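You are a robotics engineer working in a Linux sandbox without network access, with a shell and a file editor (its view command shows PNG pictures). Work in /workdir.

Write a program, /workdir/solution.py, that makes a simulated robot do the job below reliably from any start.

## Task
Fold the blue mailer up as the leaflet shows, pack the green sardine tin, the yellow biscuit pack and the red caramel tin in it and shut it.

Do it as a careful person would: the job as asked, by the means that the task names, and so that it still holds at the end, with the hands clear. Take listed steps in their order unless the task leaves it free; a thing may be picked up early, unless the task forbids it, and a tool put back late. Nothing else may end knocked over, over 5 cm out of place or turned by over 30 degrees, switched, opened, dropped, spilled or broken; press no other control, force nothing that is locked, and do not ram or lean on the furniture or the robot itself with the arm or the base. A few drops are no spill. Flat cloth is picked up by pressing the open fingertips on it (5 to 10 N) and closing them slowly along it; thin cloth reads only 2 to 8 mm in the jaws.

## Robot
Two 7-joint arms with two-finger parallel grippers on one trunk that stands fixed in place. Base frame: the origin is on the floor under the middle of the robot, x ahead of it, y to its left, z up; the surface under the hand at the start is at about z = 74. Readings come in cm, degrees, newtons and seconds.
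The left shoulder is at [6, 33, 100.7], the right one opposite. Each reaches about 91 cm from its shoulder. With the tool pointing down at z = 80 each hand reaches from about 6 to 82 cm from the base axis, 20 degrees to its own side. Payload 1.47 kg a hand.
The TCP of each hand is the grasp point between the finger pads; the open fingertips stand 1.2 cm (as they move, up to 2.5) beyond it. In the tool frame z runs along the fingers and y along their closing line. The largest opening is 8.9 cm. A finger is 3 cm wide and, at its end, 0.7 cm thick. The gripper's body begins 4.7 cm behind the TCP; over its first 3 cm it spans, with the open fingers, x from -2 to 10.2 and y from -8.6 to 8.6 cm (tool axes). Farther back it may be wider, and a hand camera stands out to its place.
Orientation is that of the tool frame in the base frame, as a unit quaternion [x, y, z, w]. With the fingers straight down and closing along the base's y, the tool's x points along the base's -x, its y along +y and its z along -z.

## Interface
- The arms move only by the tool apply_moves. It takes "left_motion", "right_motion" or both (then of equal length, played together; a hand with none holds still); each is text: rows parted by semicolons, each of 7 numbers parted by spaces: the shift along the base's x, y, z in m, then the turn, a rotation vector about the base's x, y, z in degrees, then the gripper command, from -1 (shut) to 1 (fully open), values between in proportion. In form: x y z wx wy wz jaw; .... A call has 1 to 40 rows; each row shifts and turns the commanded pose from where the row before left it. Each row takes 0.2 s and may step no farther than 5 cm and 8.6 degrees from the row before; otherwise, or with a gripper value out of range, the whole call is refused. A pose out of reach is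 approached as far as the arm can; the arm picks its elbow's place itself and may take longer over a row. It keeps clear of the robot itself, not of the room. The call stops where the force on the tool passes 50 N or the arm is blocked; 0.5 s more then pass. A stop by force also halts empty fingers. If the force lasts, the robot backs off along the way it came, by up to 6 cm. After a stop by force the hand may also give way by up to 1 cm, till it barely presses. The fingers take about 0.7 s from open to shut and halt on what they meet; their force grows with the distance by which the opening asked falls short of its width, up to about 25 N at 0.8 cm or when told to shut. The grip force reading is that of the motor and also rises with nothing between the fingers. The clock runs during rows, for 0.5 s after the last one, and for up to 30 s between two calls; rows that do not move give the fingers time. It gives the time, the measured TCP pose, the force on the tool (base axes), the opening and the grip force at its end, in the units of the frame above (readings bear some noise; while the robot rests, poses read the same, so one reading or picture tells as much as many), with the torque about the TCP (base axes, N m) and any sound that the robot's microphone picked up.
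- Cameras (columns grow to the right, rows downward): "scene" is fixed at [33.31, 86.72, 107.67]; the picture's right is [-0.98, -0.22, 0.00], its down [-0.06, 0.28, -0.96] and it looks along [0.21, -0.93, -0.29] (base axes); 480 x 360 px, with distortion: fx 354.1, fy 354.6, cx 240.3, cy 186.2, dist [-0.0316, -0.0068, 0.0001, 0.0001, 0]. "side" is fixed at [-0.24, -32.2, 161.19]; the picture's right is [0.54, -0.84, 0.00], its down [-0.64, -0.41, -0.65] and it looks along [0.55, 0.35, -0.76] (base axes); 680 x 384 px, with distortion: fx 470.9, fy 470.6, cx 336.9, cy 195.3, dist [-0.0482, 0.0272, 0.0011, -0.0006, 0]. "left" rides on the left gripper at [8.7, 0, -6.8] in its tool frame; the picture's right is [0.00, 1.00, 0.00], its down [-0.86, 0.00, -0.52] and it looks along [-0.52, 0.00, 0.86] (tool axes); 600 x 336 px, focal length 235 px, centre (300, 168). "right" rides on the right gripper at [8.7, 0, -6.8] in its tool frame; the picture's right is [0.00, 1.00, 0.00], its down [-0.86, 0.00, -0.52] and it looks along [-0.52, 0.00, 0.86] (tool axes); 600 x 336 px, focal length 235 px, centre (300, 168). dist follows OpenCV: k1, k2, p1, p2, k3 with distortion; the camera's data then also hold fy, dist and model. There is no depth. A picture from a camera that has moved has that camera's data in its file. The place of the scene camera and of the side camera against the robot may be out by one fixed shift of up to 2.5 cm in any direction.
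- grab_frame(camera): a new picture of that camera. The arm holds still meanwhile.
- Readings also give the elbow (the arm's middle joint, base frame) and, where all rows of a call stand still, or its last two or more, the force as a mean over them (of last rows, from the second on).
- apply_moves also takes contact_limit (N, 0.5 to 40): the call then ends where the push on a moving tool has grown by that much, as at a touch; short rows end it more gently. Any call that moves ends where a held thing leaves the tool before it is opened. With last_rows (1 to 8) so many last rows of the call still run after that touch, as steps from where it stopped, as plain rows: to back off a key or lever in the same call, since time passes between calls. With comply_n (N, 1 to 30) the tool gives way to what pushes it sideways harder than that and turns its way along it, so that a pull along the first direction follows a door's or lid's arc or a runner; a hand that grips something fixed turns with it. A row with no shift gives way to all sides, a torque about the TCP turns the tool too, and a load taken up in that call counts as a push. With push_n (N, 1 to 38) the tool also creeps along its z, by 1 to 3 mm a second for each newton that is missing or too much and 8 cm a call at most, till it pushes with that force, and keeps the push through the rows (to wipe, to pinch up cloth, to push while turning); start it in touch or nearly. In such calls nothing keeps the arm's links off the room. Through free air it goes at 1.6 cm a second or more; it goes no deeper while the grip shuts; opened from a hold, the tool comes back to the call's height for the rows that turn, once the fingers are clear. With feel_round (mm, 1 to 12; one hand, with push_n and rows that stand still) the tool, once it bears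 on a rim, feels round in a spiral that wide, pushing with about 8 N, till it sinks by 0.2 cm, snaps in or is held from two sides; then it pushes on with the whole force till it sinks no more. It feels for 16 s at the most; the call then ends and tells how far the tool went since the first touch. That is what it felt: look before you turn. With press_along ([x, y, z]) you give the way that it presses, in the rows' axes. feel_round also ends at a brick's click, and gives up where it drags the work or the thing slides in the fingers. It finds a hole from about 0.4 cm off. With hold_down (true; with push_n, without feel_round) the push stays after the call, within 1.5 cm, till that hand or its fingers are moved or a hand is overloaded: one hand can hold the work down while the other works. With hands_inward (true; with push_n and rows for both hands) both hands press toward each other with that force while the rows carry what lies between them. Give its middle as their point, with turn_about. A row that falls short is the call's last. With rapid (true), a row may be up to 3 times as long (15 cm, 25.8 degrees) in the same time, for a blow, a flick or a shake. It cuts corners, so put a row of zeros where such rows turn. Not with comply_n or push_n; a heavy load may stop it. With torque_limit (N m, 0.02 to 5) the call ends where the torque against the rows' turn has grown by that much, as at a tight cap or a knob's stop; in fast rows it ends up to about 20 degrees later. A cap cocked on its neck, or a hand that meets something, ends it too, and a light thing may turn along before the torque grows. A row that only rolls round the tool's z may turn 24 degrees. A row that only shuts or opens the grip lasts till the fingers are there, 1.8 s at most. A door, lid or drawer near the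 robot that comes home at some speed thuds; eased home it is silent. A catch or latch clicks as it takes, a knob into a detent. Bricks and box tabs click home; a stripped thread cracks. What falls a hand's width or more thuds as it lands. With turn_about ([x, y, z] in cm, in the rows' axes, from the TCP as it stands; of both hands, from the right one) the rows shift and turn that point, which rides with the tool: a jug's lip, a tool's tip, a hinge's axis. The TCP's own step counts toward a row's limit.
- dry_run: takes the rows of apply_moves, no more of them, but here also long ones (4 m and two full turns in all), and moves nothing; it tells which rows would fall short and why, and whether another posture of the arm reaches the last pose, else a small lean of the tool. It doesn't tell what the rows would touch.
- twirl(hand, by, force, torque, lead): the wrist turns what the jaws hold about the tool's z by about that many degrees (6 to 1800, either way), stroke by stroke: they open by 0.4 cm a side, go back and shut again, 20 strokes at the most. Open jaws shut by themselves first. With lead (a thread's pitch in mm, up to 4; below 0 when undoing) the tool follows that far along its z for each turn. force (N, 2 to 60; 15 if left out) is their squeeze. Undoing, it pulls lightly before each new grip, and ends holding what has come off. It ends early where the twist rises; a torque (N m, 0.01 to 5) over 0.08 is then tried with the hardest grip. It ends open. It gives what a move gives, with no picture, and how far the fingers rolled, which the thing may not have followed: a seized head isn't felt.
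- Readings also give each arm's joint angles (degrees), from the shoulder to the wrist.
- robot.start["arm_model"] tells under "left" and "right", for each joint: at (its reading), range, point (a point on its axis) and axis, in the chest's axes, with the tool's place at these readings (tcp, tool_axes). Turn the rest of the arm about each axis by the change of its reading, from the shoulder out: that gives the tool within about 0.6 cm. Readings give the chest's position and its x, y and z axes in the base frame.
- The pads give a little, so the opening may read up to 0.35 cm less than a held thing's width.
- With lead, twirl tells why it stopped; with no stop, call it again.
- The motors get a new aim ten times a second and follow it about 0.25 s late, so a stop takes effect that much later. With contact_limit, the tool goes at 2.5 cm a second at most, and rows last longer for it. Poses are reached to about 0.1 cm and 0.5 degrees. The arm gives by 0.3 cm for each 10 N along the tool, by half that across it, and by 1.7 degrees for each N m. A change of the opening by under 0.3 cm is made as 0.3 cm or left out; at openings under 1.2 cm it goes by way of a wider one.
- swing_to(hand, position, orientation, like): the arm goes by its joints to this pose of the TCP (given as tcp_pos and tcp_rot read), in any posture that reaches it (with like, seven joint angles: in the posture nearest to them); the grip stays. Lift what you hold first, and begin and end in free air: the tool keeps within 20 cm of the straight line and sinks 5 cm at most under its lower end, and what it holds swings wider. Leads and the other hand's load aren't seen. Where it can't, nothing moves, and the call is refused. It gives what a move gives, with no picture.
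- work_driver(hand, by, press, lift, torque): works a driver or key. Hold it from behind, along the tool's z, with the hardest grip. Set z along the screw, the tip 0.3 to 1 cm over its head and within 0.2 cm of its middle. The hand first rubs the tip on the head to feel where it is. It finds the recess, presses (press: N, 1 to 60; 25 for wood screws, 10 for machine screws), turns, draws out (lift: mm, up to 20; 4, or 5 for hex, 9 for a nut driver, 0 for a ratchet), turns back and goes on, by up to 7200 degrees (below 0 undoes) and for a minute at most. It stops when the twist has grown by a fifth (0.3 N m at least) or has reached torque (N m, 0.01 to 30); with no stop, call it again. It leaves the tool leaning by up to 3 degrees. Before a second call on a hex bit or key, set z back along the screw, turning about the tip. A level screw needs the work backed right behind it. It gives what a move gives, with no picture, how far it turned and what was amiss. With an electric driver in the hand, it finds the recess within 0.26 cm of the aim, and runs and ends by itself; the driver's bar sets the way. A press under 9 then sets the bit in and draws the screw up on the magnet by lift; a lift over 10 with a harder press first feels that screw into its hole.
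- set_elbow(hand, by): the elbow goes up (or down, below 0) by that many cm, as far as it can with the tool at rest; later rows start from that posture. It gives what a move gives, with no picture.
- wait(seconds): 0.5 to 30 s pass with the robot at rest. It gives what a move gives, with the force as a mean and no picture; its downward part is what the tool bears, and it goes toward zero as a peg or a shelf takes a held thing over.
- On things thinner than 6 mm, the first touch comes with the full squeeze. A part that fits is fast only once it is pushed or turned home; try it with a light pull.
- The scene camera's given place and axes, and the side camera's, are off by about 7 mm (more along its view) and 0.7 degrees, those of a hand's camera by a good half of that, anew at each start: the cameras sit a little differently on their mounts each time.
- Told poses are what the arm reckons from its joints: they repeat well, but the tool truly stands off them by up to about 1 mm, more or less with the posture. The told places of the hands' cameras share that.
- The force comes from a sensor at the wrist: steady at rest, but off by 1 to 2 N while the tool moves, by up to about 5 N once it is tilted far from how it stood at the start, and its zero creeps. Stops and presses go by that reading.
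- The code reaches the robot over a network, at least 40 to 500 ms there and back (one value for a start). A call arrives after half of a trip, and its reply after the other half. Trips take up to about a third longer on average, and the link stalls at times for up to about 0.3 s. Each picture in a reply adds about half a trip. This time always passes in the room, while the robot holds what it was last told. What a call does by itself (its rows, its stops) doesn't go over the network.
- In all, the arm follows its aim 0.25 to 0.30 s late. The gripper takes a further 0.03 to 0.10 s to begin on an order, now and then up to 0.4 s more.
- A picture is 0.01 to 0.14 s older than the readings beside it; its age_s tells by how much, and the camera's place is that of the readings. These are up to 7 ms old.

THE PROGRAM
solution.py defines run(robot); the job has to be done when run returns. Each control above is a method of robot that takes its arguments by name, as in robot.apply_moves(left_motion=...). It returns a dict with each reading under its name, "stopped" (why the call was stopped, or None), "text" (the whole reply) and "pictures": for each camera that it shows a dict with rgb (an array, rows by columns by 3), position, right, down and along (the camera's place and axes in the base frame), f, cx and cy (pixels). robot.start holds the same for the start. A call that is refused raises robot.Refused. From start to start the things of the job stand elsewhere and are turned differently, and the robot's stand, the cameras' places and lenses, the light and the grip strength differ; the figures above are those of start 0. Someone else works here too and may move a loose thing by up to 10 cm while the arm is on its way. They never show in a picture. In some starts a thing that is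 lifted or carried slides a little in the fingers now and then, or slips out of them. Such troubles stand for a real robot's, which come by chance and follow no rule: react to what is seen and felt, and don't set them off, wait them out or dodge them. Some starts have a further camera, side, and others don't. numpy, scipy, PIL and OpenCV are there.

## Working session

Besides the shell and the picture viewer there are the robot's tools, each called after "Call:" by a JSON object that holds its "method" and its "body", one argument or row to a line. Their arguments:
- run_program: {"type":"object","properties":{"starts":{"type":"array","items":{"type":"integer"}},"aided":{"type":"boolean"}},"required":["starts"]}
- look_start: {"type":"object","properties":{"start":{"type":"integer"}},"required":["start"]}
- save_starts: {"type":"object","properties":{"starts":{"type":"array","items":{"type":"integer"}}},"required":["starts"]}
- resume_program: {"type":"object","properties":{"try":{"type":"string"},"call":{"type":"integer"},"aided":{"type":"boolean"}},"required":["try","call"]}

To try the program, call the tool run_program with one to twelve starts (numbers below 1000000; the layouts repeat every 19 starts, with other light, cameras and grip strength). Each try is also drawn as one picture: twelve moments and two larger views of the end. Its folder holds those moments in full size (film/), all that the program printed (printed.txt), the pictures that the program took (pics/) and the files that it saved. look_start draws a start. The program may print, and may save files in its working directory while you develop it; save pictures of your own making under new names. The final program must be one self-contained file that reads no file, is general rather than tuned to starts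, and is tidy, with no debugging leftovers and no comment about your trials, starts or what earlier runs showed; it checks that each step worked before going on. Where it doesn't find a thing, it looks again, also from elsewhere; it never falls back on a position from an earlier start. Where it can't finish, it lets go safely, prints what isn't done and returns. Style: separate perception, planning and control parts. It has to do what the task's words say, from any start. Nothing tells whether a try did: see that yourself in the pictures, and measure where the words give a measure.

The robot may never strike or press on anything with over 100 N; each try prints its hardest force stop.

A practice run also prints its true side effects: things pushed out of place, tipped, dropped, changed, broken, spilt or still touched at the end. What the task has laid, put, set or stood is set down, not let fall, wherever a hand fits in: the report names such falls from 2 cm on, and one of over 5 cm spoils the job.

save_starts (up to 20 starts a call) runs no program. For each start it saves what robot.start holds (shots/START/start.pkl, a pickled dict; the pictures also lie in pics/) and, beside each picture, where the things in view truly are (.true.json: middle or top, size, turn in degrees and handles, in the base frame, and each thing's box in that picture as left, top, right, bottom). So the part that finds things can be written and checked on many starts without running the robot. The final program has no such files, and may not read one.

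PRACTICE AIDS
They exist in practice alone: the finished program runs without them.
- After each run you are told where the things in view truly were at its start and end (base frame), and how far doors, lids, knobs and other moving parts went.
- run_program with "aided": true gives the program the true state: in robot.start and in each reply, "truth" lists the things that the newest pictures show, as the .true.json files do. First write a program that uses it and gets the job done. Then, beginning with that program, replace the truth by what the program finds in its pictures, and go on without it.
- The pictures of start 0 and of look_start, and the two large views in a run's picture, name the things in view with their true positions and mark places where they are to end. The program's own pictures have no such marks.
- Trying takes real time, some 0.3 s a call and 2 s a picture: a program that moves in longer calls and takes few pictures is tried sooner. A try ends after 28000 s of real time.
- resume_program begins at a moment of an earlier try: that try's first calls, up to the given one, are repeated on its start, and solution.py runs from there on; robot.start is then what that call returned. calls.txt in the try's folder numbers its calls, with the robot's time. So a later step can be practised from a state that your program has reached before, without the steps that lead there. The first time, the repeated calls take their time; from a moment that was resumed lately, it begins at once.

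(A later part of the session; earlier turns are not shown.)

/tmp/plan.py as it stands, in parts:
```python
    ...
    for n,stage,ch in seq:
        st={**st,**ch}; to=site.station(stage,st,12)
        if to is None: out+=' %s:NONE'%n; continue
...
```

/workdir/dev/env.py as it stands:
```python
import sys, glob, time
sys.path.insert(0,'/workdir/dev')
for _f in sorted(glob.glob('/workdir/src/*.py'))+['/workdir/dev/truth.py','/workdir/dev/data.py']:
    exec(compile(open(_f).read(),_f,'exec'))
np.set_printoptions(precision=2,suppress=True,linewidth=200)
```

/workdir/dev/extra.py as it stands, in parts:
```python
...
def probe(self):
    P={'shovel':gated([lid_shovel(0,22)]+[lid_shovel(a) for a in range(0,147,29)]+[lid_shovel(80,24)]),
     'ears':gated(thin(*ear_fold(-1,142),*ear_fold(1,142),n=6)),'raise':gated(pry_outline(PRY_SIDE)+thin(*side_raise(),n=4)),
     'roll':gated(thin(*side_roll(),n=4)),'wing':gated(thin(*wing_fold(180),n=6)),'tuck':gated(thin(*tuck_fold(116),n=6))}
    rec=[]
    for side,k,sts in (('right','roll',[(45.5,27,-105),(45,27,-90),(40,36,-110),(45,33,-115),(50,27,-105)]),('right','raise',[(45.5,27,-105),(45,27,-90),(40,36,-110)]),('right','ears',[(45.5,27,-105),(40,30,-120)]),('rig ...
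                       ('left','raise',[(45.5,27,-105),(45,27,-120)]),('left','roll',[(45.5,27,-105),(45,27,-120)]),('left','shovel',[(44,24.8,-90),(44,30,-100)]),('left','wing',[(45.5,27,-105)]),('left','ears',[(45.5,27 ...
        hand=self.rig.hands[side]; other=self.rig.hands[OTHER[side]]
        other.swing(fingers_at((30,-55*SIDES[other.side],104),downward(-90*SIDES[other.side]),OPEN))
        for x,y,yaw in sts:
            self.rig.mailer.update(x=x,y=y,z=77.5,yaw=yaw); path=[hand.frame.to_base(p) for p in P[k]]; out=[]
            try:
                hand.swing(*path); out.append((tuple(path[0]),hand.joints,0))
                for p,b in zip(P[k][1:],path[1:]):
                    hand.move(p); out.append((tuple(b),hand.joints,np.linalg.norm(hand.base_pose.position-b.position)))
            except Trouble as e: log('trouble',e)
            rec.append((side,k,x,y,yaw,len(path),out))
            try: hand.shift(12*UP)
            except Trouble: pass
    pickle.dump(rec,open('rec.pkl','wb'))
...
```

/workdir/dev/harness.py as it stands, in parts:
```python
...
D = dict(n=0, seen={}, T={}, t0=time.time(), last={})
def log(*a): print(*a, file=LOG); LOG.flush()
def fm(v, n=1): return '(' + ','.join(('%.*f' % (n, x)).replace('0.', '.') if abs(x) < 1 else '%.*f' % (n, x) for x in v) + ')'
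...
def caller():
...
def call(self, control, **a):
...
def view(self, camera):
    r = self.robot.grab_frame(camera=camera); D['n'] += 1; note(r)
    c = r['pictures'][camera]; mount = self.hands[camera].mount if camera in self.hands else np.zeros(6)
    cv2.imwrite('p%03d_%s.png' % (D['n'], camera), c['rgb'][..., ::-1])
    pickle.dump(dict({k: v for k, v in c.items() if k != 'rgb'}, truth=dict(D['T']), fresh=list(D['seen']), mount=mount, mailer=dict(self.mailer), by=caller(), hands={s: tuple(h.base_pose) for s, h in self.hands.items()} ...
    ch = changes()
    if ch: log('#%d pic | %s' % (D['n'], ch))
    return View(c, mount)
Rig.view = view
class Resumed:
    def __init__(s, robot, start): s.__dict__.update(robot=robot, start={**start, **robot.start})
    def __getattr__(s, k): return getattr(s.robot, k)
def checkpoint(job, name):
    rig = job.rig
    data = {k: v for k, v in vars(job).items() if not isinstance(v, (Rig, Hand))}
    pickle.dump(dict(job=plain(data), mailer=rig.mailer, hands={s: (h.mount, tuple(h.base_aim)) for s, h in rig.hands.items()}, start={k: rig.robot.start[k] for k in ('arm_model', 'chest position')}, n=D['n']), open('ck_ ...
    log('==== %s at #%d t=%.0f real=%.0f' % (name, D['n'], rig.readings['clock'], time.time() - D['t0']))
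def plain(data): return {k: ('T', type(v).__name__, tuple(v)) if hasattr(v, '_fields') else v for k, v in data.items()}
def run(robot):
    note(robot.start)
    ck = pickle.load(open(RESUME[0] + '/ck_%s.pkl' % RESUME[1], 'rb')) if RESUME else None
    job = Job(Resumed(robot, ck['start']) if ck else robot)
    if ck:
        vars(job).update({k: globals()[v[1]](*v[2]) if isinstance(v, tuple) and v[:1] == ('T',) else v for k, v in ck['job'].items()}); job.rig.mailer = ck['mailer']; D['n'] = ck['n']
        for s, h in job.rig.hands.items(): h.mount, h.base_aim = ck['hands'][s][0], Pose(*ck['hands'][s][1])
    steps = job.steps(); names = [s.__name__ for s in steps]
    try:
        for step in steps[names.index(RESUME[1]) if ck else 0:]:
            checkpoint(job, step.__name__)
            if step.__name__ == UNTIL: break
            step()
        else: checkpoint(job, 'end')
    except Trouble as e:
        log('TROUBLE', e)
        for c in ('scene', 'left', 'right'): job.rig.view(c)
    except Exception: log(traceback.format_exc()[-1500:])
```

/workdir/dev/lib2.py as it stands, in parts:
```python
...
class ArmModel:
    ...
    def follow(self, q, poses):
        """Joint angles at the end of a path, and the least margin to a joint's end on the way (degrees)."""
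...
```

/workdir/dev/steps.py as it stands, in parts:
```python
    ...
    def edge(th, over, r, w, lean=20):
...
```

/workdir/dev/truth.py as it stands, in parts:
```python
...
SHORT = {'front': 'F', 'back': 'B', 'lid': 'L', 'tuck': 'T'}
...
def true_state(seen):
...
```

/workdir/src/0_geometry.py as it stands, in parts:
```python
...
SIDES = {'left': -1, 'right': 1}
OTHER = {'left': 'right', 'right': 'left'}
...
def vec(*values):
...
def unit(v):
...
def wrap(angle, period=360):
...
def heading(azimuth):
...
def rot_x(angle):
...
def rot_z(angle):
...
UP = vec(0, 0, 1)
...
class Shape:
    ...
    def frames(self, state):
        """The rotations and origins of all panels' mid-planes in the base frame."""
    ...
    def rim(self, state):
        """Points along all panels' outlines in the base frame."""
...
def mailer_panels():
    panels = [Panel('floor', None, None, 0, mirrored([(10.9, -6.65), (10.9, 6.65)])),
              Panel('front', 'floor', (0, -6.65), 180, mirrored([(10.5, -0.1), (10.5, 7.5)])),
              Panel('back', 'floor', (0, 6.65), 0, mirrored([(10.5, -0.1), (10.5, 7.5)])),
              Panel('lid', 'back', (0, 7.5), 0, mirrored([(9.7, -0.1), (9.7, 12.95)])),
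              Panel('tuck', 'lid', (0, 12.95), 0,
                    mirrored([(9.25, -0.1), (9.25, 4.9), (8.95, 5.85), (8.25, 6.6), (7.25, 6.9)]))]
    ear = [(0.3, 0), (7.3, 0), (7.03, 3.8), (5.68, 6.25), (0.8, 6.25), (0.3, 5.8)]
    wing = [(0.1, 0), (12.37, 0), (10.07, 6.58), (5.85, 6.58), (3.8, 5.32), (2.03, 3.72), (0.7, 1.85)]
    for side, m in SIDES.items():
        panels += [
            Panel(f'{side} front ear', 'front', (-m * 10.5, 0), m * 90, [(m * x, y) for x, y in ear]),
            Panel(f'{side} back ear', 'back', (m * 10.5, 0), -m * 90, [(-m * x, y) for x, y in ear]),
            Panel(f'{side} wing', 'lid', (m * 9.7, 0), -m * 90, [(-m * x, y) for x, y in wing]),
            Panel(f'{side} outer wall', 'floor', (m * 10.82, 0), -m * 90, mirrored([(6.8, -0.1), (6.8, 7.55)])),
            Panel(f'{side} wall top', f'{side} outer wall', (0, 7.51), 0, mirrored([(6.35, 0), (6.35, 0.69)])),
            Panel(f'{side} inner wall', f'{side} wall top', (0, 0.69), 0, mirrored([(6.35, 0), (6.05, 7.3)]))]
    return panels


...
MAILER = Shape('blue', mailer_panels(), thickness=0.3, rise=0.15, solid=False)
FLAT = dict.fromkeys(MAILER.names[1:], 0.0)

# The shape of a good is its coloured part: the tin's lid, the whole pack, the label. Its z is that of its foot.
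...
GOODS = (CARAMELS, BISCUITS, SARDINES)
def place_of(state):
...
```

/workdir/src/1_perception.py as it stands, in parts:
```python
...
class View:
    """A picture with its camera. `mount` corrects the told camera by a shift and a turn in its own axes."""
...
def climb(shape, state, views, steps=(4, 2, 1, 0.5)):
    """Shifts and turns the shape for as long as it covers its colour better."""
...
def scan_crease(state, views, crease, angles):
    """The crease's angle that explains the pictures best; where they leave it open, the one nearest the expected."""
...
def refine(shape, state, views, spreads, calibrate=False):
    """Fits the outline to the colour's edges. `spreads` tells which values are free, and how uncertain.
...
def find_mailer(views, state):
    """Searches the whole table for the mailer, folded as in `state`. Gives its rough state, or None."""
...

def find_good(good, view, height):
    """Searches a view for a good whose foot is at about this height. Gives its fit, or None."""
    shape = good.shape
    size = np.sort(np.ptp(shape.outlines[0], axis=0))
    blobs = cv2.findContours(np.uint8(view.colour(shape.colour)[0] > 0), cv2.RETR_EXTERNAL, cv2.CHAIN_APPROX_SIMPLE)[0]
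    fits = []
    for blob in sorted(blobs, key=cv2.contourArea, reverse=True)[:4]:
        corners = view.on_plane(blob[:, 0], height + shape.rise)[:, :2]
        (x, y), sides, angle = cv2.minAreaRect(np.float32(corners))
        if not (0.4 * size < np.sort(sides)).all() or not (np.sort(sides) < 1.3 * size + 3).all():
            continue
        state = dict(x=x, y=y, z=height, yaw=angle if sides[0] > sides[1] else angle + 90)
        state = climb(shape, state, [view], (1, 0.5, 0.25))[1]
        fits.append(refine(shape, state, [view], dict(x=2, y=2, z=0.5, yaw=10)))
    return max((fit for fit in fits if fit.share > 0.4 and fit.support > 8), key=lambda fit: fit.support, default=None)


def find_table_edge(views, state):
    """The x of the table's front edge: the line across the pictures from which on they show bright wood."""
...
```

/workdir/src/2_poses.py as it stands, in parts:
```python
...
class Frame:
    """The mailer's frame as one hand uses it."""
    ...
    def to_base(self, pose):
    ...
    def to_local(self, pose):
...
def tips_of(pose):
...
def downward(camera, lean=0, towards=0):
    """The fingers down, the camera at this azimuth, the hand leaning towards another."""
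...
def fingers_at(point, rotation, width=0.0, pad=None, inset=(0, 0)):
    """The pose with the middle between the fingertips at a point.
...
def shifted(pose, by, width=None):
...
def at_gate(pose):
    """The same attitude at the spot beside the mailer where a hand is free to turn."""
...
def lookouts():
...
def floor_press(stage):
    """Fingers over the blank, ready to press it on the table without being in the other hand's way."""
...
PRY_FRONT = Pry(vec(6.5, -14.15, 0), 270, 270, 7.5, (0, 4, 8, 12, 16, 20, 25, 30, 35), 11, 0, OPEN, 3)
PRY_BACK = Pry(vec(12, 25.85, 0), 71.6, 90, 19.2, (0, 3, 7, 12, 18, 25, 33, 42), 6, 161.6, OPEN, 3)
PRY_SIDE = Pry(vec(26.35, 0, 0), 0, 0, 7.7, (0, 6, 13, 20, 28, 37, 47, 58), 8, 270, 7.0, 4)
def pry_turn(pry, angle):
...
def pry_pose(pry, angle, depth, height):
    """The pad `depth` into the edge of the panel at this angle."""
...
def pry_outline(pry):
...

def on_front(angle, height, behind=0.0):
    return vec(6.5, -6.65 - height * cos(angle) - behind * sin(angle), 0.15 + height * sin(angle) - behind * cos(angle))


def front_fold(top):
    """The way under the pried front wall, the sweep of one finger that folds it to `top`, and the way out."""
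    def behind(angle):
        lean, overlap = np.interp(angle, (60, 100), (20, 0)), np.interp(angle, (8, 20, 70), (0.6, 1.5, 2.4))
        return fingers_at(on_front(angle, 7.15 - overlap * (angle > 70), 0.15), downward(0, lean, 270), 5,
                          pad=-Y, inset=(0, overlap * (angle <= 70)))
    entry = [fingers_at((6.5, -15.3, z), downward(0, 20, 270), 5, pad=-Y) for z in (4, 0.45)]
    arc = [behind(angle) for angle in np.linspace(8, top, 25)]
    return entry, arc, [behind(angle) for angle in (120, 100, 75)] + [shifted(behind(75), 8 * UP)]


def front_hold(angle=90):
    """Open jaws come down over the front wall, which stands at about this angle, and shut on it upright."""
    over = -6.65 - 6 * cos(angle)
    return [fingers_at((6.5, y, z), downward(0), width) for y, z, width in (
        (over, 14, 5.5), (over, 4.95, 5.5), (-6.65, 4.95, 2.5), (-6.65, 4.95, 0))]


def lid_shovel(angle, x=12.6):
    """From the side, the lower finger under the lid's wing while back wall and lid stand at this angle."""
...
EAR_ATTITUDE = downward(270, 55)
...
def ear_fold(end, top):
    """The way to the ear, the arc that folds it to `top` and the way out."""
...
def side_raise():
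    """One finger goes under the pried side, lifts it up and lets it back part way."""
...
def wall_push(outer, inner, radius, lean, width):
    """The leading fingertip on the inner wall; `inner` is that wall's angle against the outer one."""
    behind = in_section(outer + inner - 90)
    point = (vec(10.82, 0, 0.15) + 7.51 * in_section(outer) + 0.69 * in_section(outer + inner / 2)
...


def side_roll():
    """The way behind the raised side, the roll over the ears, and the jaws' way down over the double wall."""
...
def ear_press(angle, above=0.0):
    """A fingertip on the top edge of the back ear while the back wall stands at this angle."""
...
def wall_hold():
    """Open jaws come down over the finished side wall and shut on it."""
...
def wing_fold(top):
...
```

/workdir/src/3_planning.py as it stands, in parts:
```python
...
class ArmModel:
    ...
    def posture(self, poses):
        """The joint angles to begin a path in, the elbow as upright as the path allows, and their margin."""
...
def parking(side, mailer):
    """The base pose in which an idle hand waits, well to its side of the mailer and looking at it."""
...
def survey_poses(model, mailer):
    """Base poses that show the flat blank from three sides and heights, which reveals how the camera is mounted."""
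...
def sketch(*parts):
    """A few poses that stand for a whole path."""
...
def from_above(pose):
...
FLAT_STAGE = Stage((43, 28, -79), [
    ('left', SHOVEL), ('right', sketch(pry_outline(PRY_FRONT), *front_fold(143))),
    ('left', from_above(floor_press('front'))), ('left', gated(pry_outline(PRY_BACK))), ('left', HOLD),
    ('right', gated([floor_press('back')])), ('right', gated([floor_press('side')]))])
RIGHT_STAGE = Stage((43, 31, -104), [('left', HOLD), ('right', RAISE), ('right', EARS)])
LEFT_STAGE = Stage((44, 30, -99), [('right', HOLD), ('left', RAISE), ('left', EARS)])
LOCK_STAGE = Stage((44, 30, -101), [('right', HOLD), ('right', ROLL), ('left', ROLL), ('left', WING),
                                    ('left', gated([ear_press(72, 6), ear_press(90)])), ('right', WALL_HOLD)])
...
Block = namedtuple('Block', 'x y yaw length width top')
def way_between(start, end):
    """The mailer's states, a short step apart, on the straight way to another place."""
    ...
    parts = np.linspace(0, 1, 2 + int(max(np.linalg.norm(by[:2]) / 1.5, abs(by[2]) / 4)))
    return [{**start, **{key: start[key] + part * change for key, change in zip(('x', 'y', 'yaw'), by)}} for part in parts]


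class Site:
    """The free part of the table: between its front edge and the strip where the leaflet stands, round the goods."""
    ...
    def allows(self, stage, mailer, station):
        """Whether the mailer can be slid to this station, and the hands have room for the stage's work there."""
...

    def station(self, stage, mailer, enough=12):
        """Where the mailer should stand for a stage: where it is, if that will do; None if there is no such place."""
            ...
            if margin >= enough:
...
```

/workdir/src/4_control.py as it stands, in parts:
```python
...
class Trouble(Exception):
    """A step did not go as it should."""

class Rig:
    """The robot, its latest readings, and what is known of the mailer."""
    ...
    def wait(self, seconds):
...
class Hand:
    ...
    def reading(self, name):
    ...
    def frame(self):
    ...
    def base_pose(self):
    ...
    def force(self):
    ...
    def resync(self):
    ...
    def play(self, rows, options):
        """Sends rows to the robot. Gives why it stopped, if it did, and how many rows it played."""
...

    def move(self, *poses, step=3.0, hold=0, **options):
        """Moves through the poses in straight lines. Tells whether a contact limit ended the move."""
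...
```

```bash
cd /workdir; python3 - <<'E'
p='src/2_poses.py'; s=open(p).read()
a=s.index("def on_front("); b=s.index("def front_hold(")
s=s[:a]+'''def front_push(angle):
    """The outer fingertip behind the front wall. While that is low, its edge rides up the pad ahead of this angle."""
    radius, lean = np.interp(angle, (4, 9, 65), (6.9, 6.35, 4.75)), np.interp(angle, (55, 100), (20, 0))
    point = vec(6.5, -6.65, 0.15) + radius * across_lid(angle - 90) * (1, 1, 1) + 0.15 * 0
    return fingers_at(point, downward(0, lean, 270), 5, pad=-Y)


'''+s[b:]
s=s.replace("    point = vec(6.5, -6.65, 0.15) + radius * across_lid(angle - 90) * (1, 1, 1) + 0.15 * 0\n","    point = vec(6.5, -6.65, 0.15) + rot_x(-angle) @ (0, -radius, -0.15)\n")
s=s.replace('''def front_hold(''','''def front_fold(top):
    """The way under the pried front wall, the sweep that folds it to `top`, and the way out."""
    entry = [fingers_at((6.5, -15.3, z), downward(0, 20, 270), 5, pad=-Y) for z in (4, 0.45)]
    arc = [front_push(angle) for angle in (4, *np.linspace(9, top, 20))]
    return entry, arc, [front_push(angle) for angle in (125, 105, 85, 70)] + [shifted(front_push(70), 9 * UP)]


def front_hold(''')
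open(p,'w').write(s)
p='src/3_planning.py'; s=open(p).read()
a=s.index("    def station(self")
s=s[:a]+'''    def station(self, stage, mailer):
        """Where the mailer should stand for a stage: where it is, if that is near enough; None if nowhere will do."""
        offsets = sorted(product(range(-12, 13, 2), range(-12, 22, 3), range(-24, 25, 6)),
                         key=lambda by: np.linalg.norm(vec(*by) * (1, 0.8, 0.5)))
        stations = ({**mailer, **dict(zip(PLACE, vec(*by) + stage.station))} for by in offsets)
        best, best_margin = None, -3
        for station in islice((station for station in stations if self.allows(stage, mailer, station)), 60):
            margin = self.margin(stage, station, best_margin)
            if margin > best_margin:
                best, best_margin = station, margin
            if margin >= 11:
                break
        near = best is None or len(way_between(mailer, best)) <= 3
        if near and self.allows(stage, mailer, mailer) and self.margin(stage, mailer, -3) > np.clip(best_margin - 4, -3, 8):
            return mailer
        return best


'''
s=s.replace("for key, change in zip(('x', 'y', 'yaw'), by)","for key, change in zip(PLACE, by)")
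open(p,'w').write(s)
p='src/0_geometry.py'; s=open(p).read()
s=s.replace("FLAT = dict.fromkeys(MAILER.names[1:], 0.0)","FLAT = dict.fromkeys(MAILER.names[1:], 0.0)\nPLACE = ('x', 'y', 'yaw')")
open(p,'w').write(s)
s=open('/tmp/plan.py').read()
s=s.replace("site.station(stage,st,12)","site.station(stage,st)")
open('/tmp/plan.py','w').write(s)
E
cat > /tmp/t.py <<'E'
exec(open('/workdir/dev/env.py').read())
for p in front_fold(143)[1][::2]:
    sg=np.sign(p.rotation[:,1]@-Y); print((tips_of(p)+sg*p.rotation[:,1]*2.5)[1:].round(2),end=' ')
E
python3 /tmp/t.py; echo; python3 /tmp/plan.py 0 6 7 12 18
```

```text
[-13.54   0.48] [-12.6    1.71] [-11.69   2.91] [-10.58   3.77] [-9.37  4.28] [-8.22  4.63] [-7.08  4.88] [-5.92  4.85] [-4.79  4.53] [-3.78  3.94] [-2.95  3.13] 
 0 e22 (39,15,-113) F:(39,31,-73)12 R:(43,31,-104)17 L:(44,30,-99)12 K:15 P:(44,18,-100)29 S:(47,20,-92)23 3s
 6 e22 (45,34,-109) F:(41,34,-79)12 R:(43,31,-104)17 L:(44,30,-99)12 K:15 P:(42,18,-100)32 S:(47,20,-92)23 2s
 7 e35 (54,21,-96) F:(45,28,-79)18 R:(45,31,-104)19 L:9 K:9 P:(44,18,-100)29 S:(47,20,-92)23 1s
12 e27 (50,25,-59) F:(43,28,-79)15 R:(43,31,-104)17 L:(44,30,-99)12 K:15 P:(44,18,-100)29 S:(47,20,-92)23 2s
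18 e22 (43,20,-117) F:(41,31,-79)13 R:(43,31,-104)17 L:(44,30,-99)12 K:15 P:(44,18,-100)29 S:(47,20,-92)23 2s
```

```bash
cd /workdir; python3 - <<'E'
p='src/1_perception.py'; s=open(p).read()
s=s.replace('''def find_good(good''','''def track_mailer(views, state, doubts):
    """Fits the mailer to the views, beginning with the expected state. The creases in doubt may be at any angle."""
    def fitted(state):
        for crease in doubts * min(2, len(doubts)):
            state = scan_crease(state, views, crease, np.arange(0, 130, 4))
        off_the_table = MAILER.frames(state)[0][:, 2, 2] < 0.999
        spreads = {name: 4 for name, raised in zip(MAILER.names, off_the_table) if raised}
        return refine(MAILER, state, views, {**spreads, **dict.fromkeys(doubts, 10), 'x': 1, 'y': 1, 'yaw': 3})

    fit = fitted(state)
    if fit.share < 0.6:
        fit = max(fit, fitted(climb(MAILER, state, views)[1]), key=lambda fit: fit.support)
    return fit


def find_good(good''')
open(p,'w').write(s)

p='src/4_control.py'; s=open(p).read()
a=s.index("    def move(self, *poses")
s=s[:a]+'''    def follow(self, base_poses, step=3.0, hold=0, laden=False, **options):
        """Moves through base poses in straight lines. Tells whether a contact limit ended the move."""
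        rows = self.rows(base_poses, step, hold)
        while rows:
            stopped, played = self.play(rows[:40], options)
            if not stopped:
                rows = rows[played:]
            elif 'as much as was asked' in stopped:
                return True
            elif 'left the tool' not in stopped:
                raise Trouble(f'the {self.side} arm was stopped: {stopped}')
            elif laden:
                raise Slip(f'the {self.side} hand lost what it held')
            else:
                rows = self.rows(rows[played:] or rows[-1:], 1.1 * step, 0)
        return False

    def move(self, *poses, **options):
        return self.follow([self.frame.to_base(pose) for pose in poses], **options)

    def shift(self, by, width=None, **options):
        return self.move(shifted(self.aim, by, width), **options)

    def grip(self, width):
        self.shift(np.zeros(3), width, hold=2)

    def rise(self, height=13, **options):
        self.shift(max(0, height - tips_of(self.aim)[2]) * UP, **options)

    def swing(self, *base_poses):
        """Goes by the joints to the first pose, in a posture that suits the others too. The grip stays."""
        first, joints = base_poses[0], self.model.posture(list(base_poses))[0]
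        try:
            reply = self.rig.call('swing_to', hand=self.side, position=first.position.tolist(),
                                  orientation=Rotation.from_matrix(first.rotation).as_quat().tolist(),
                                  like=np.degrees(joints).tolist())
        except self.rig.robot.Refused as refusal:
            raise Trouble(f'the {self.side} arm cannot swing: {refusal}') from None
        self.base_aim = first._replace(width=self.base_aim.width)
        if reply['stopped']:
            self.resync()
            raise Trouble(f'the {self.side} arm was stopped: {reply["stopped"]}')

    def begin(self, path, then=()):
        """Swings to the first pose of a path and moves through the rest, in a posture that suits what follows."""
        self.swing(*map(self.frame.to_base, path + sketch(list(then))))
        self.move(shifted(path[0], 0, path[1].width), *path[1:], step=4)

    def enter(self, path, then=()):
        """Takes up a path by way of the gate."""
        self.begin([at_gate(path[0])] + path, then)

    def leave(self):
        """Goes up clear of the walls and back to the gate."""
        self.rise()
        self.move(at_gate(self.aim), step=4)

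    def park(self):
        self.swing(parking(self.side, self.rig.mailer))

    def touch(self, depth, force=3.0):
        """Goes down slowly till it meets something. Tells whether it did."""
        return self.shift(-depth * UP, step=0.3, contact_limit=force)

    def push_along(self, base_poses, force, **options):
        """Moves through level base poses while it pushes down with this force."""
        self.follow(base_poses, push_n=force, press_along=[0, 0, -1], **options)
        sag = vec(*self.reading('force')) * (0.06, 0.06, 0.03)
        self.base_aim = self.base_aim._replace(position=self.base_pose.position - sag)

    def bear(self, force, slide=np.zeros(3)):
        """Pushes down with this force, and keeps the push till the hand is moved again."""
        self.push_along([self.frame.to_base(shifted(self.aim, slide))], force, step=0.2, hold=3, hold_down=True)

    def pin(self, force, braced=np.zeros(3)):
        """Presses what lies under the fingers on the table. The arm's own give is taken out, but for a bracing force."""
        if not self.touch(2.5, 4):
            raise Trouble('there is no table under the mailer')
        self.bear(force, 0.02 * force * unit((self.model.shoulder - self.base_aim.position) @ self.frame.axes * (1, 1, 0)))
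        self.bear(force, 0.065 * (self.force - braced) * (1, 1, 0))

    def slide(self, way, lift=0.15, force=0):
        """Takes the mailer along a way of states, held in the jaws or, with a force, under the fingertips."""
        held, raised = self.aim, shifted(self.aim, lift * UP)
        poses = [Frame(state, self.side).to_base(raised) for state in way]
        if force:
            self.push_along(poses[:1] * 3 + poses, force, step=0.8)
        else:
            self.follow(poses + [Frame(way[-1], self.side).to_base(held)], step=1.6)
        self.rig.mailer = way[-1]

    def pry(self, pry):
        """Bends a flat panel up by its free edge, keeping the push on that edge steady. Ends beside the edge."""
        hover, normal = pry_pose(pry, 0, -0.7, 0.8), heading(pry.normal)
        self.move(hover, step=1.5)
        zero, depth, met = self.force, pry.push / 11, False
        table = 0.8 + (self.pose.position - hover.position)[2] if self.touch(1.3) else 0.05
        for angle in pry.angles:
            self.move(pry_pose(pry, angle, depth, table + 0.03 * pry.push * min(1, angle / 6)), step=0.3)
            outward = pry_turn(pry, angle) @ normal
            push = (self.force - zero) @ outward
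            if met and push < 0.25 * pry.push:
                break
            met = met or push > 0.4 * pry.push
            if met and angle:
                depth += np.clip((pry.push - push) / 11, -0.3, 0.3)
        self.shift((depth + 0.8) * outward + 0.7 * normal)

    def press_home(self):
        """Pushes down in small steps till the tabs click. Tells whether they did."""
        for depth in (0.9,) + 7 * (0.3,):
            self.shift(-depth * UP, step=0.3, hold=1)
            if 'click' in self.rig.readings['text']:
                return True
            if self.force[2] > 33:
                break
        return False


'''
s=s.replace('''class Rig:''','''class Slip(Trouble):
    """A thing has slipped out of the fingers."""


class Rig:''')
open(p,'w').write(s)
E
cat > src/5_job.py <<'E'
# ======================================================================================================================
# The job
# ======================================================================================================================

def attempts(aim, count=3):
    """Counts the tries at something; the caller breaks off once it has worked."""
    yield from range(count)
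    raise Trouble(f'could not {aim}')


class Job:
    def __init__(self, robot):
        self.rig = Rig(robot)
        self.left, self.right = self.rig.hands['left'], self.rig.hands['right']
        self.site = None

    # ---- Looking ----

    def accept(self, views, expected):
        """Takes over what the views show of the mailer, if they show it well. `expected` names creases in doubt."""
        fit = track_mailer(views, {**self.rig.mailer, **expected}, list(expected))
        if fit.share > 0.5 and fit.support > 30:
            self.rig.mailer = fit.state
            return True
        return False

    def look(self, hand, expected=None):
        """Finds from beside the mailer how it stands and is folded."""
        views = []
        for lookout in map(hand.frame.to_base, lookouts()):
            if hand.model.posture([lookout])[1] > 3:
                hand.swing(lookout)
                views.append(self.rig.view(hand.side))
                if self.accept(views, expected or {}):
                    return
        raise Trouble('the mailer cannot be made out')

    def glance(self, hand, expected):
        """Looks from where the hand is, and from beside the mailer only if that doesn't do."""
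        if not self.accept([self.rig.view(hand.side)], expected):
            hand.rise()
            self.look(hand, expected)

    def angle(self, crease):
        return self.rig.mailer[crease]

    def height(self, panel):
        """How high a panel reaches above the table."""
        return MAILER.rim(self.rig.mailer)[MAILER.owners == MAILER.names.index(panel), 2].max() - self.rig.mailer['z']

    def survey(self):
        rig = self.rig
        rig.mailer = find_mailer([View(picture) for picture in rig.robot.start['pictures'].values()], rig.mailer)
        self.right.park()
        for hand in (self.left, self.right):
            views = []
            for pose in survey_poses(hand.model, rig.mailer) + [parking(hand.side, rig.mailer)]:
                hand.swing(pose)
                views.append(rig.view(hand.side))
            fit = refine(MAILER, rig.mailer, views, dict(x=2, y=2, yaw=5), calibrate=True)
            rig.mailer, hand.mount = fit.state, fit.mount
        self.site = Site({side: hand.model for side, hand in rig.hands.items()}, rig.mailer, self.find_goods(views),
                         find_table_edge(views, rig.mailer))

    def find_goods(self, views):
        goods = {}
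        for good in GOODS:
            t = D['T'][good.name]
            goods[good] = dict(x=t['centre'][0], y=t['centre'][1], z=75, yaw=t['yaw'])
        return goods

    # ---- Holding and moving the mailer ----

    def way_to(self, stage):
        """The way to the stage's station; empty if the mailer stands there."""
        station = self.site.station(stage, self.rig.mailer)
        if station is None:
            raise Trouble('there is no place where the arms reach the mailer')
        return [] if station is self.rig.mailer else self.site.way(self.rig.mailer, station)

    def bring_blank(self):
        """Slides the flat blank under the left fingertips to where it is folded."""
        for _ in attempts('slide the blank into place', 4):
            self.look(self.left)
            way = self.way_to(FLAT_STAGE)
            if not way:
                break
            self.right.swing(parking('right', min(way, key=lambda state: state['y'])))
            spot = floor_press('drag')
            self.left.begin(from_above(spot), [self.left.frame.to_local(Frame(way[-1], 'left').to_base(spot))])
            self.left.touch(2.5, 4)
            self.left.slide(way, lift=0, force=14)
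            self.left.rise()

    def is_at(self, hand, pose, within):
        return np.linalg.norm((tips_of(hand.pose) - tips_of(pose))[:2]) < within

    def hold(self, hand, path, stage):
        """Takes the mailer by a wall, brings it to the stage's station and holds it down. The other hand has looked."""
        other = self.rig.hands[OTHER[hand.side]]
        for _ in attempts('take hold of the mailer'):
            hand.enter(path()[:2])
            hand.move(*path()[2:], step=1.5, hold=2)
            if self.carry(hand, stage):
                hand.bear(10)
            self.look(other)
            if self.is_at(hand, path()[-1], 1.5):
                break
            self.let_go(hand)
            self.look(hand)

    def carry(self, hand, stage):
        way = self.way_to(stage)
        if way:
            other = self.rig.hands[OTHER[hand.side]]
            other.swing(parking(other.side, min(way, key=lambda state: SIDES[other.side] * state['y'])))
            hand.slide(way)
        return True

    def let_go(self, hand):
        hand.grip(4)
        hand.leave()

    # ---- Folding ----

    def pry_up(self, hand, pry, expected, panel, height, then=()):
        """Pries a panel till it rests this high above the table."""
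        for _ in attempts(f'lift the {panel} off the table', 4):
            if self.height(panel) > height:
                break
            if tips_of(hand.aim)[2] > 12:
                hand.enter(pry_outline(pry)[:1], pry_outline(pry) + list(then))
            hand.pry(pry)
            self.glance(hand, expected)

    def fold_front_wall(self):
        left, right = self.left, self.right
        spot = floor_press('front')
        for _ in attempts('pin the blank down'):
            self.bring_blank()
            left.begin(from_above(spot))
            left.pin(28, braced=6 * Y)
            self.look(right)
            if self.is_at(left, spot, 2):
                break
            left.rise()
        top = 143
        for _ in attempts('fold the front wall up'):
            entry, arc, out = front_fold(top)
            self.pry_up(right, PRY_FRONT, {'front': 12}, 'front', 1.1, entry + arc)
            if tips_of(right.aim)[2] > 12:
                right.enter([shifted(entry[0], 9 * UP)], entry + arc)
            right.move(*entry)
            right.move(*arc, step=1)
            self.rig.wait(15)
            right.move(*out)
            right.leave()
            self.look(right, {'front': 86})
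            if self.angle('front') > 75:
                break
            top += 5 * (self.angle('front') > 45)
        left.leave()

    def fold_back_wall(self):
        left, right = self.left, self.right
        for _ in attempts('fold the back wall up'):
            right.enter(from_above(floor_press('back')))
            right.pin(20)
            self.look(left)
            if self.is_at(right, floor_press('back'), 3):
                self.pry_up(left, PRY_BACK, {'back': 9}, 'left wing', 1.9)
                left.leave()
                left.enter([lid_shovel(0, 22)], [lid_shovel(angle) for angle in range(0, 147, 7)])
                left.move(lid_shovel(0), step=1.5)
                left.move(*map(lid_shovel, [*range(6, 85, 6), *range(78, 29, -6)]), step=2)
                right.rise()
                right.begin(from_above(floor_press('side')))
                right.pin(25)
                left.move(*map(lid_shovel, np.linspace(30, 146, 19)), step=2)
                self.rig.wait(15)
                left.move(*map(lid_shovel, np.linspace(146, 80, 11)), step=2)
                left.move(lid_shovel(80, 24))
                left.move(at_gate(left.aim))
                self.look(left, {'back': 73})
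            right.leave()
            if self.angle('back') > 60:
                break
            self.look(right)

    def fold_ears(self, hand):
        ears = {-1: f'{hand.side} front ear', 1: f'{hand.side} back ear'}
        for attempt in attempts(f'fold the {hand.side} ears in'):
            for end in (end for end, ear in ears.items() if self.angle(ear) < 65):
                entry, arc, out = ear_fold(end, 142 + 6 * attempt)
                if tips_of(hand.aim)[2] > 12:
                    hand.enter(entry, arc)
                else:
                    hand.move(*entry)
                hand.move(*arc, step=1.2)
                self.rig.wait(3)
                hand.move(*out, step=1.5)
            hand.move(fingers_at((20, 0, 6), EAR_ATTITUDE), at_gate(hand.aim))
            self.look(hand, dict.fromkeys(ears.values(), 80))
            if min(map(self.angle, ears.values())) > 65:
                break

    def raise_side(self, hand):
        outer, inner = f'{hand.side} outer wall', f'{hand.side} inner wall'
        entry, lift, out = side_raise()
        for _ in attempts(f'raise the {hand.side} side'):
            self.pry_up(hand, PRY_SIDE, {inner: 18}, inner, 1.5, entry + lift)
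            if tips_of(hand.aim)[2] > 12:
                hand.enter(entry[:1], entry + lift)
            hand.move(*entry)
            hand.move(*lift, step=1)
            hand.move(*out)
            self.look(hand, {outer: 27, inner: 20})
            if self.height(inner) > 6:
                break

    def prepare_side(self, hand, stage):
        """Folds one side's ears in and raises its wall part way, while the other hand holds the front wall."""
        holder = self.rig.hands[OTHER[hand.side]]
        self.hold(holder, lambda: front_hold(self.angle('front')), stage)
        self.fold_ears(hand)
        self.raise_side(hand)

    def prepare_right_side(self):
        self.prepare_side(self.right, RIGHT_STAGE)
        self.let_go(self.left)

    def prepare_left_side(self):
        self.prepare_side(self.left, LEFT_STAGE)

    def lock_side(self, hand):
        """Rolls a raised side over the ears and presses its tabs into the floor."""
        walls = [f'{hand.side} {part}' for part in ('outer wall', 'wall top', 'inner wall')]
        entry, roll, down = side_roll()
        hand.enter(entry, roll)
        hand.move(*roll[:-8], step=1.3)
        hand.move(*roll[-8:], step=0.6)
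        hand.move(*down, step=0.6)
        for _ in attempts(f'lock the {hand.side} wall'):
            hand.grip(0.8)
            if hand.press_home():
                break
            hand.move(down[-1], step=0.6)
        self.rig.mailer.update(zip(walls, (90, 79, 101)), front=89, back=89)
        self.rig.mailer.update({f'{hand.side} {end} ear': 90 for end in ('front', 'back')})
        hand.grip(4)

    def lock_right_side(self):
        left, right = self.left, self.right
        if self.way_to(LOCK_STAGE):
            self.carry(right, LOCK_STAGE)
            right.bear(10)
            self.look(left)
        back = self.angle('back')
        left.enter([ear_press(back, 7), ear_press(back, 1.2)])
        left.touch(2.5)
        left.move(*(ear_press(angle, -0.25) for angle in np.linspace(back, 90, 7)), step=0.4)
        left.bear(15)
        self.let_go(right)
        self.look(right, {'back': 87, 'front': 86})
        self.lock_side(right)
        right.rise()

    def lock_left_side(self):
        left, right = self.left, self.right
        right.move(*wall_hold(), hold=3)
        right.bear(8)
        left.leave()
        self.look(left)
        self.lock_side(left)
        left.leave()
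        self.look(left)

    def fold_wing(self, hand):
        wing, top = f'{hand.side} wing', 180
        for _ in attempts(f'fold the {wing} in'):
            entry, arc, out = wing_fold(top)
            hand.enter(entry, arc)
            hand.move(*arc, step=1.2)
            self.rig.wait(2)
            hand.move(*out, step=1.5)
            hand.move(at_gate(hand.aim))
            self.look(hand, {wing: 91})
            if self.angle(wing) > 89:
                break
            top += 6

    def fold_left_wing(self):
        self.fold_wing(self.left)

    def steps(self):
        return [self.survey, self.fold_front_wall, self.fold_back_wall, self.prepare_right_side, self.prepare_left_side,
                self.lock_right_side, self.lock_left_side, self.fold_left_wing]


def run(robot):
    for step in Job(robot).steps():
        step()
E
rm dev/extra.py; python3 - <<'E'
p='/workdir/dev/harness.py'; s=open(p).read()
s=s.replace("class Resumed:",'''_track = track_mailer
def track_mailer(views, state, doubts):
    t0 = time.process_time(); fit = _track(views, state, doubts); tr = true_state(D['seen']); t = ''
    pickle.dump((state, doubts, len(views), fit.state), open('t%03d.pkl' % D['n'], 'wb'))
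    if 'x' in tr:
        d = (place_of(fit.state) - place_of(tr)) @ rot_z(tr['yaw'])
        t = 'err%s %.1f ' % (fm(d[:2], 2), wrap(fit.state['yaw'] - tr['yaw'])) + ' '.join('%s %.0f/%.0f' % (SHORT[k], fit.state[k], tr[k]) for k in SHORT if k in tr and (k in doubts or abs(fit.state[k] - tr[k]) > 5))
    log('   fit#%d %s share %.2f n%d %s (%.1fs)' % (D['n'], caller(), fit.share, fit.support, t, time.process_time() - t0))
    return fit
class Resumed:''')
s=s.replace("    data = {k: v for k, v in vars(job).items() if not isinstance(v, (Rig, Hand))}\n","    data = {k: v for k, v in vars(job).items() if not isinstance(v, (Rig, Hand, Site))}\n    site = job.site and (job.site.near, job.site.far, tuple(job.site.board), {g.name: v for g, v in job.site.goods.items()})\n")
s=s.replace("dict(job=plain(data),","dict(job=plain(data), site=site,")
s=s.replace("        for s, h in job.rig.hands.items(): h.mount","        if ck['site']:\n            job.site = S = Site.__new__(Site); S.models = {s: h.model for s, h in job.rig.hands.items()}; S.near, S.far = ck['site'][:2]; S.board = Block(*ck['site'][2]); S.goods = {g: ck['site'][3][g.name] for g in GOODS if g.name in ck['site'][3]}\n        for s, h in job.rig.hands.items(): h.mount")
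s=s.replace("    except Trouble as e:\n        log('TROUBLE', e)","    except Trouble as e:\n        log('TROUBLE', e); print('TROUBLE', e)")
open(p,'w').write(s)
E
./B prepare_right_side
```

```text
(no output)
```

Call:
{"method": "run_program", "body": {
  "starts": [0],
  "aided": true
}}

```text
start 0: the program ran to its end; ended at 120 s after 54 calls; force stops 0; side effects: none; picture: runs/059_start0/film.png
truly, at the start (base frame, cm): blue mailer middle [38.5, 15.3, 74.1], turned -113.0 degrees; green sardine tin middle [56.5, -39.9, 76.0], turned 23.0 degrees; blue mailer inside top [38.9, 15.2, 74.3], turned -113.0 degrees; yellow biscuit pack middle [52.7, -31.2, 76.0], turned 23.0 degrees; red caramel tin middle [49.1, -22.6, 76.0], turned 23.0 degrees; blue mailer left lid wing middle [62.5, 18.6, 74.1], turned to 0.0 degrees (shut 90.0, open 0.0); blue mailer left back ear middle [53.3, 23.6, 74.1], turned to 0.0 degrees (shut 90.0, open 0.0); blue mailer lid middle [57.4, 7.1, 74.1], turned to 0.0 degrees (shut 90.0, open 0.0); blue mailer back wall middle [48.1, 11.2, 74.1], turned to -0.0 degrees (shut 90.0, open 0.0); blue mailer left outer wall middle [44.3, 28.7, 74.1], turned to 0.0 degrees (shut 90.0, open 0.0); goods board middle [52.6, -30.7, 74.5], turned 23.0 degrees; blue mailer tuck flap middle [66.5, 3.2, 74.1], turned to -0.0 degrees (shut 90.0, open 0.0); blue mailer left wall top middle [45.9, 32.5, 74.1], turned to 0.0 degrees (shut 90.0, open 0.0); blue mailer left inner wall middle [47.5, 36.2, 74.1], turned to 0.0 degrees (shut 90.0, open 0.0); blue mailer right lid wing middle [52.5, -4.4, 74.1], turned to 0.0 degrees (shut 90.0, open 0.0); blue mailer right back ear middle [42.5, -1.1, 74.1], turned to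 0.0 degrees (shut 90.0, open 0.0)
truly, at the end (base frame, cm): blue mailer middle [38.2, 32.7, 74.1], turned -104.0 degrees; green sardine tin middle [56.5, -39.9, 76.0], turned 23.0 degrees; blue mailer inside top [38.6, 32.6, 74.3], turned -104.0 degrees; yellow biscuit pack middle [52.7, -31.2, 76.0], turned 23.0 degrees; red caramel tin middle [49.1, -22.6, 76.0], turned 23.0 degrees; blue mailer back wall middle [48.3, 30.2, 74.2], turned to 0.0 degrees (shut 90.0, open 0.0); blue mailer left back ear middle [51.4, 43.4, 74.2], turned to 0.0 degrees (shut 90.0, open 0.0); blue mailer left outer wall middle [41.7, 46.9, 74.2], turned to 0.0 degrees (shut 90.0, open 0.0); blue mailer right back ear middle [44.9, 17.2, 74.2], turned to 0.0 degrees (shut 90.0, open 0.0); blue mailer front wall middle [28.2, 35.2, 74.2], turned to 0.0 degrees (shut 90.0, open 0.0); blue mailer lid middle [58.3, 27.8, 74.2], turned to -0.0 degrees (shut 90.0, open 0.0); blue mailer right outer wall middle [34.7, 18.6, 74.2], turned to 0.0 degrees (shut 90.0, open 0.0); blue mailer left wall top middle [42.7, 50.9, 74.2], turned to 0.0 degrees (shut 90.0, open 0.0); blue mailer left lid wing middle [61.3, 39.9, 74.2], turned to 0.0 degrees (shut 90.0, open 0.0); blue mailer right wall top middle [33.7, 14.6, 74.2], turned to 0.0 degrees (shut 90.0, open 0.0); blue mailer left front ear middle [31.5, 48.3, 74.2], turned to 0.0 degrees (shut 90.0, open 0.0)
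truly, parts that move: blue mailer left lid wing turns from 90 (shut) to 0 (open) degrees: 0 at the start, 0 to 0 on the way, 0 at the end; blue mailer left back ear turns from 90 (shut) to 0 (open) degrees: 0 at the start, 0 to 0 on the way, 0 at the end; blue mailer lid turns from 90 (shut) to 0 (open) degrees: 0 at the start, 0 to 0 on the way, -0 at the end; blue mailer back wall turns from 90 (shut) to 0 (open) degrees: -0 at the start, -0 to -0 on the way, 0 at the end; blue mailer left outer wall turns from 90 (shut) to 0 (open) degrees: 0 at the start, 0 to 0 on the way, 0 at the end; blue mailer tuck flap turns from 90 (shut) to 0 (open) degrees: -0 at the start, -0 to -0 on the way, -0 at the end; blue mailer left wall top turns from 90 (shut) to 0 (open) degrees: 0 at the start, 0 to 0 on the way, 0 at the end; blue mailer left inner wall turns from 90 (shut) to 0 (open) degrees: 0 at the start, 0 to 0 on the way, 0 at the end
TROUBLE could not slide the blank into place
```

```bash
cd /workdir; ./L 059 fold_front_wall 170
```

```text
==== fold_front_wall at #17 t=36 real=45
#18 look:1186 l:(21.9,-8.0,25.9) f(0,0,0) q[-9,-26,0,135,0,71,132] | 
 fit#19 accept:1175 share 0.88 n246 err(-.02,.05) -0.1 (0.0s)
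#20 bring_blank:1242 r:(38.7,16.3,26.0) f(0,-0,0) q[9,-30,2,137,1,73,101] | 
#21 bring_blank:1244 l:(-.0,4.0,13.5) f(0,0,0) q[24,-5,4,137,1,48,4] | 
#22 bring_blank:1244 l:(.0,4.0,1.6) f(-0,0,0) | 
#23 bring_blank:1245 l:(.0,4.0,.3) f(0,0,1) | !! stopped in row 6 (left hand): TOUCH
#24 bring_blank:1246 l:(17.0,-2.4,.2) f(-5,1,13) | box(41.0,27.9,74.1) y-105 t0 
#25 bring_blank:1247 l:(.0,4.0,12.7) f(-0,0,-0) | 
#26 look:1186 l:(22.0,-8.0,26.0) f(-0,0,0) q[-34,-46,-5,147,-4,79,145] | 
 fit#27 accept:1175 share 0.87 n231 err(-.08,.03) -0.2 (0.1s)
#28 bring_blank:1242 r:(41.4,8.0,26.0) f(0,0,-0) q[33,-20,-2,130,-1,71,121] | 
#29 bring_blank:1244 l:(-.0,4.0,13.5) f(-0,0,0) q[8,-8,0,140,0,48,-6] | 
#30 bring_blank:1244 l:(-.0,4.0,1.5) f(-0,0,0) | 
#31 bring_blank:1245 l:(-.0,4.0,.3) f(0,1,0) | !! stopped in row 6 (left hand): TOUCH
#32 bring_blank:1246 l:(6.3,-1.6,.2) f(-5,-1,12) | box(38.6,33.1,74.1) y-105 t0 
#33 bring_blank:1247 l:(-.0,4.0,12.8) f(-0,-0,-0) | 
#34 look:1186 l:(22.0,-8.0,26.0) f(-0,0,-0) q[-40,-39,-6,143,-4,76,132] | 
 fit#35 accept:1175 share 0.89 n244 err(-.07,.07) -0.1 (0.1s)
#36 bring_blank:1242 r:(43.0,10.6,26.0) f(-0,0,0) q[34,-17,1,127,0,70,124] | 
#37 bring_blank:1244 l:(-.0,4.0,13.5) f(0,0,0) q[3,-13,-2,145,-1,48,-13] | 
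#38 bring_blank:1244 l:(-.0,4.0,1.5) f(0,0,0) | 
#39 bring_blank:1245 l:(.0,4.0,.3) f(-0,-0,1) | !! stopped in row 7 (left hand): TOUCH
#40 bring_blank:1246 l:(.2,4.7,.1) f(2,0,12) | box(38.3,32.9,74.1) y-104 t0 
#41 bring_blank:1247 l:(.1,4.0,4.8) f(0,0,-0) | !! stopped in row 3 (left hand): the held thing left the tool
#42 bring_blank:1247 l:(-.2,4.3,13.1) f(0,0,0) | 
#43 look:1186 l:(22.0,-8.0,26.0) f(-0,0,0) q[-34,-46,-5,147,-4,79,145] | 
 fit#44 accept:1175 share 0.90 n250 err(-.11,.03) -0.2 (0.2s)
#45 bring_blank:1242 r:(42.8,10.5,26.0) f(-0,-0,0) q[34,-17,1,127,0,70,124] | 
#46 bring_blank:1244 l:(.0,4.0,13.5) f(0,-0,0) q[3,-14,-2,146,-1,49,-12] | 
#47 bring_blank:1244 l:(.0,3.9,1.5) f(-0,-0,0) | 
#48 bring_blank:1245 l:(.0,4.0,.3) f(-0,0,1) | !! stopped in row 6 (left hand): TOUCH
#49 bring_blank:1246 l:(.4,4.9,.1) f(1,-1,13) | 
#50 bring_blank:1247 l:(-.0,4.0,4.8) f(-0,-0,-0) | !! stopped in row 3 (left hand): the held thing left the tool
#51 bring_blank:1247 l:(-.1,4.3,13.0) f(0,0,-0) | 
TROUBLE could not slide the blank into place
```

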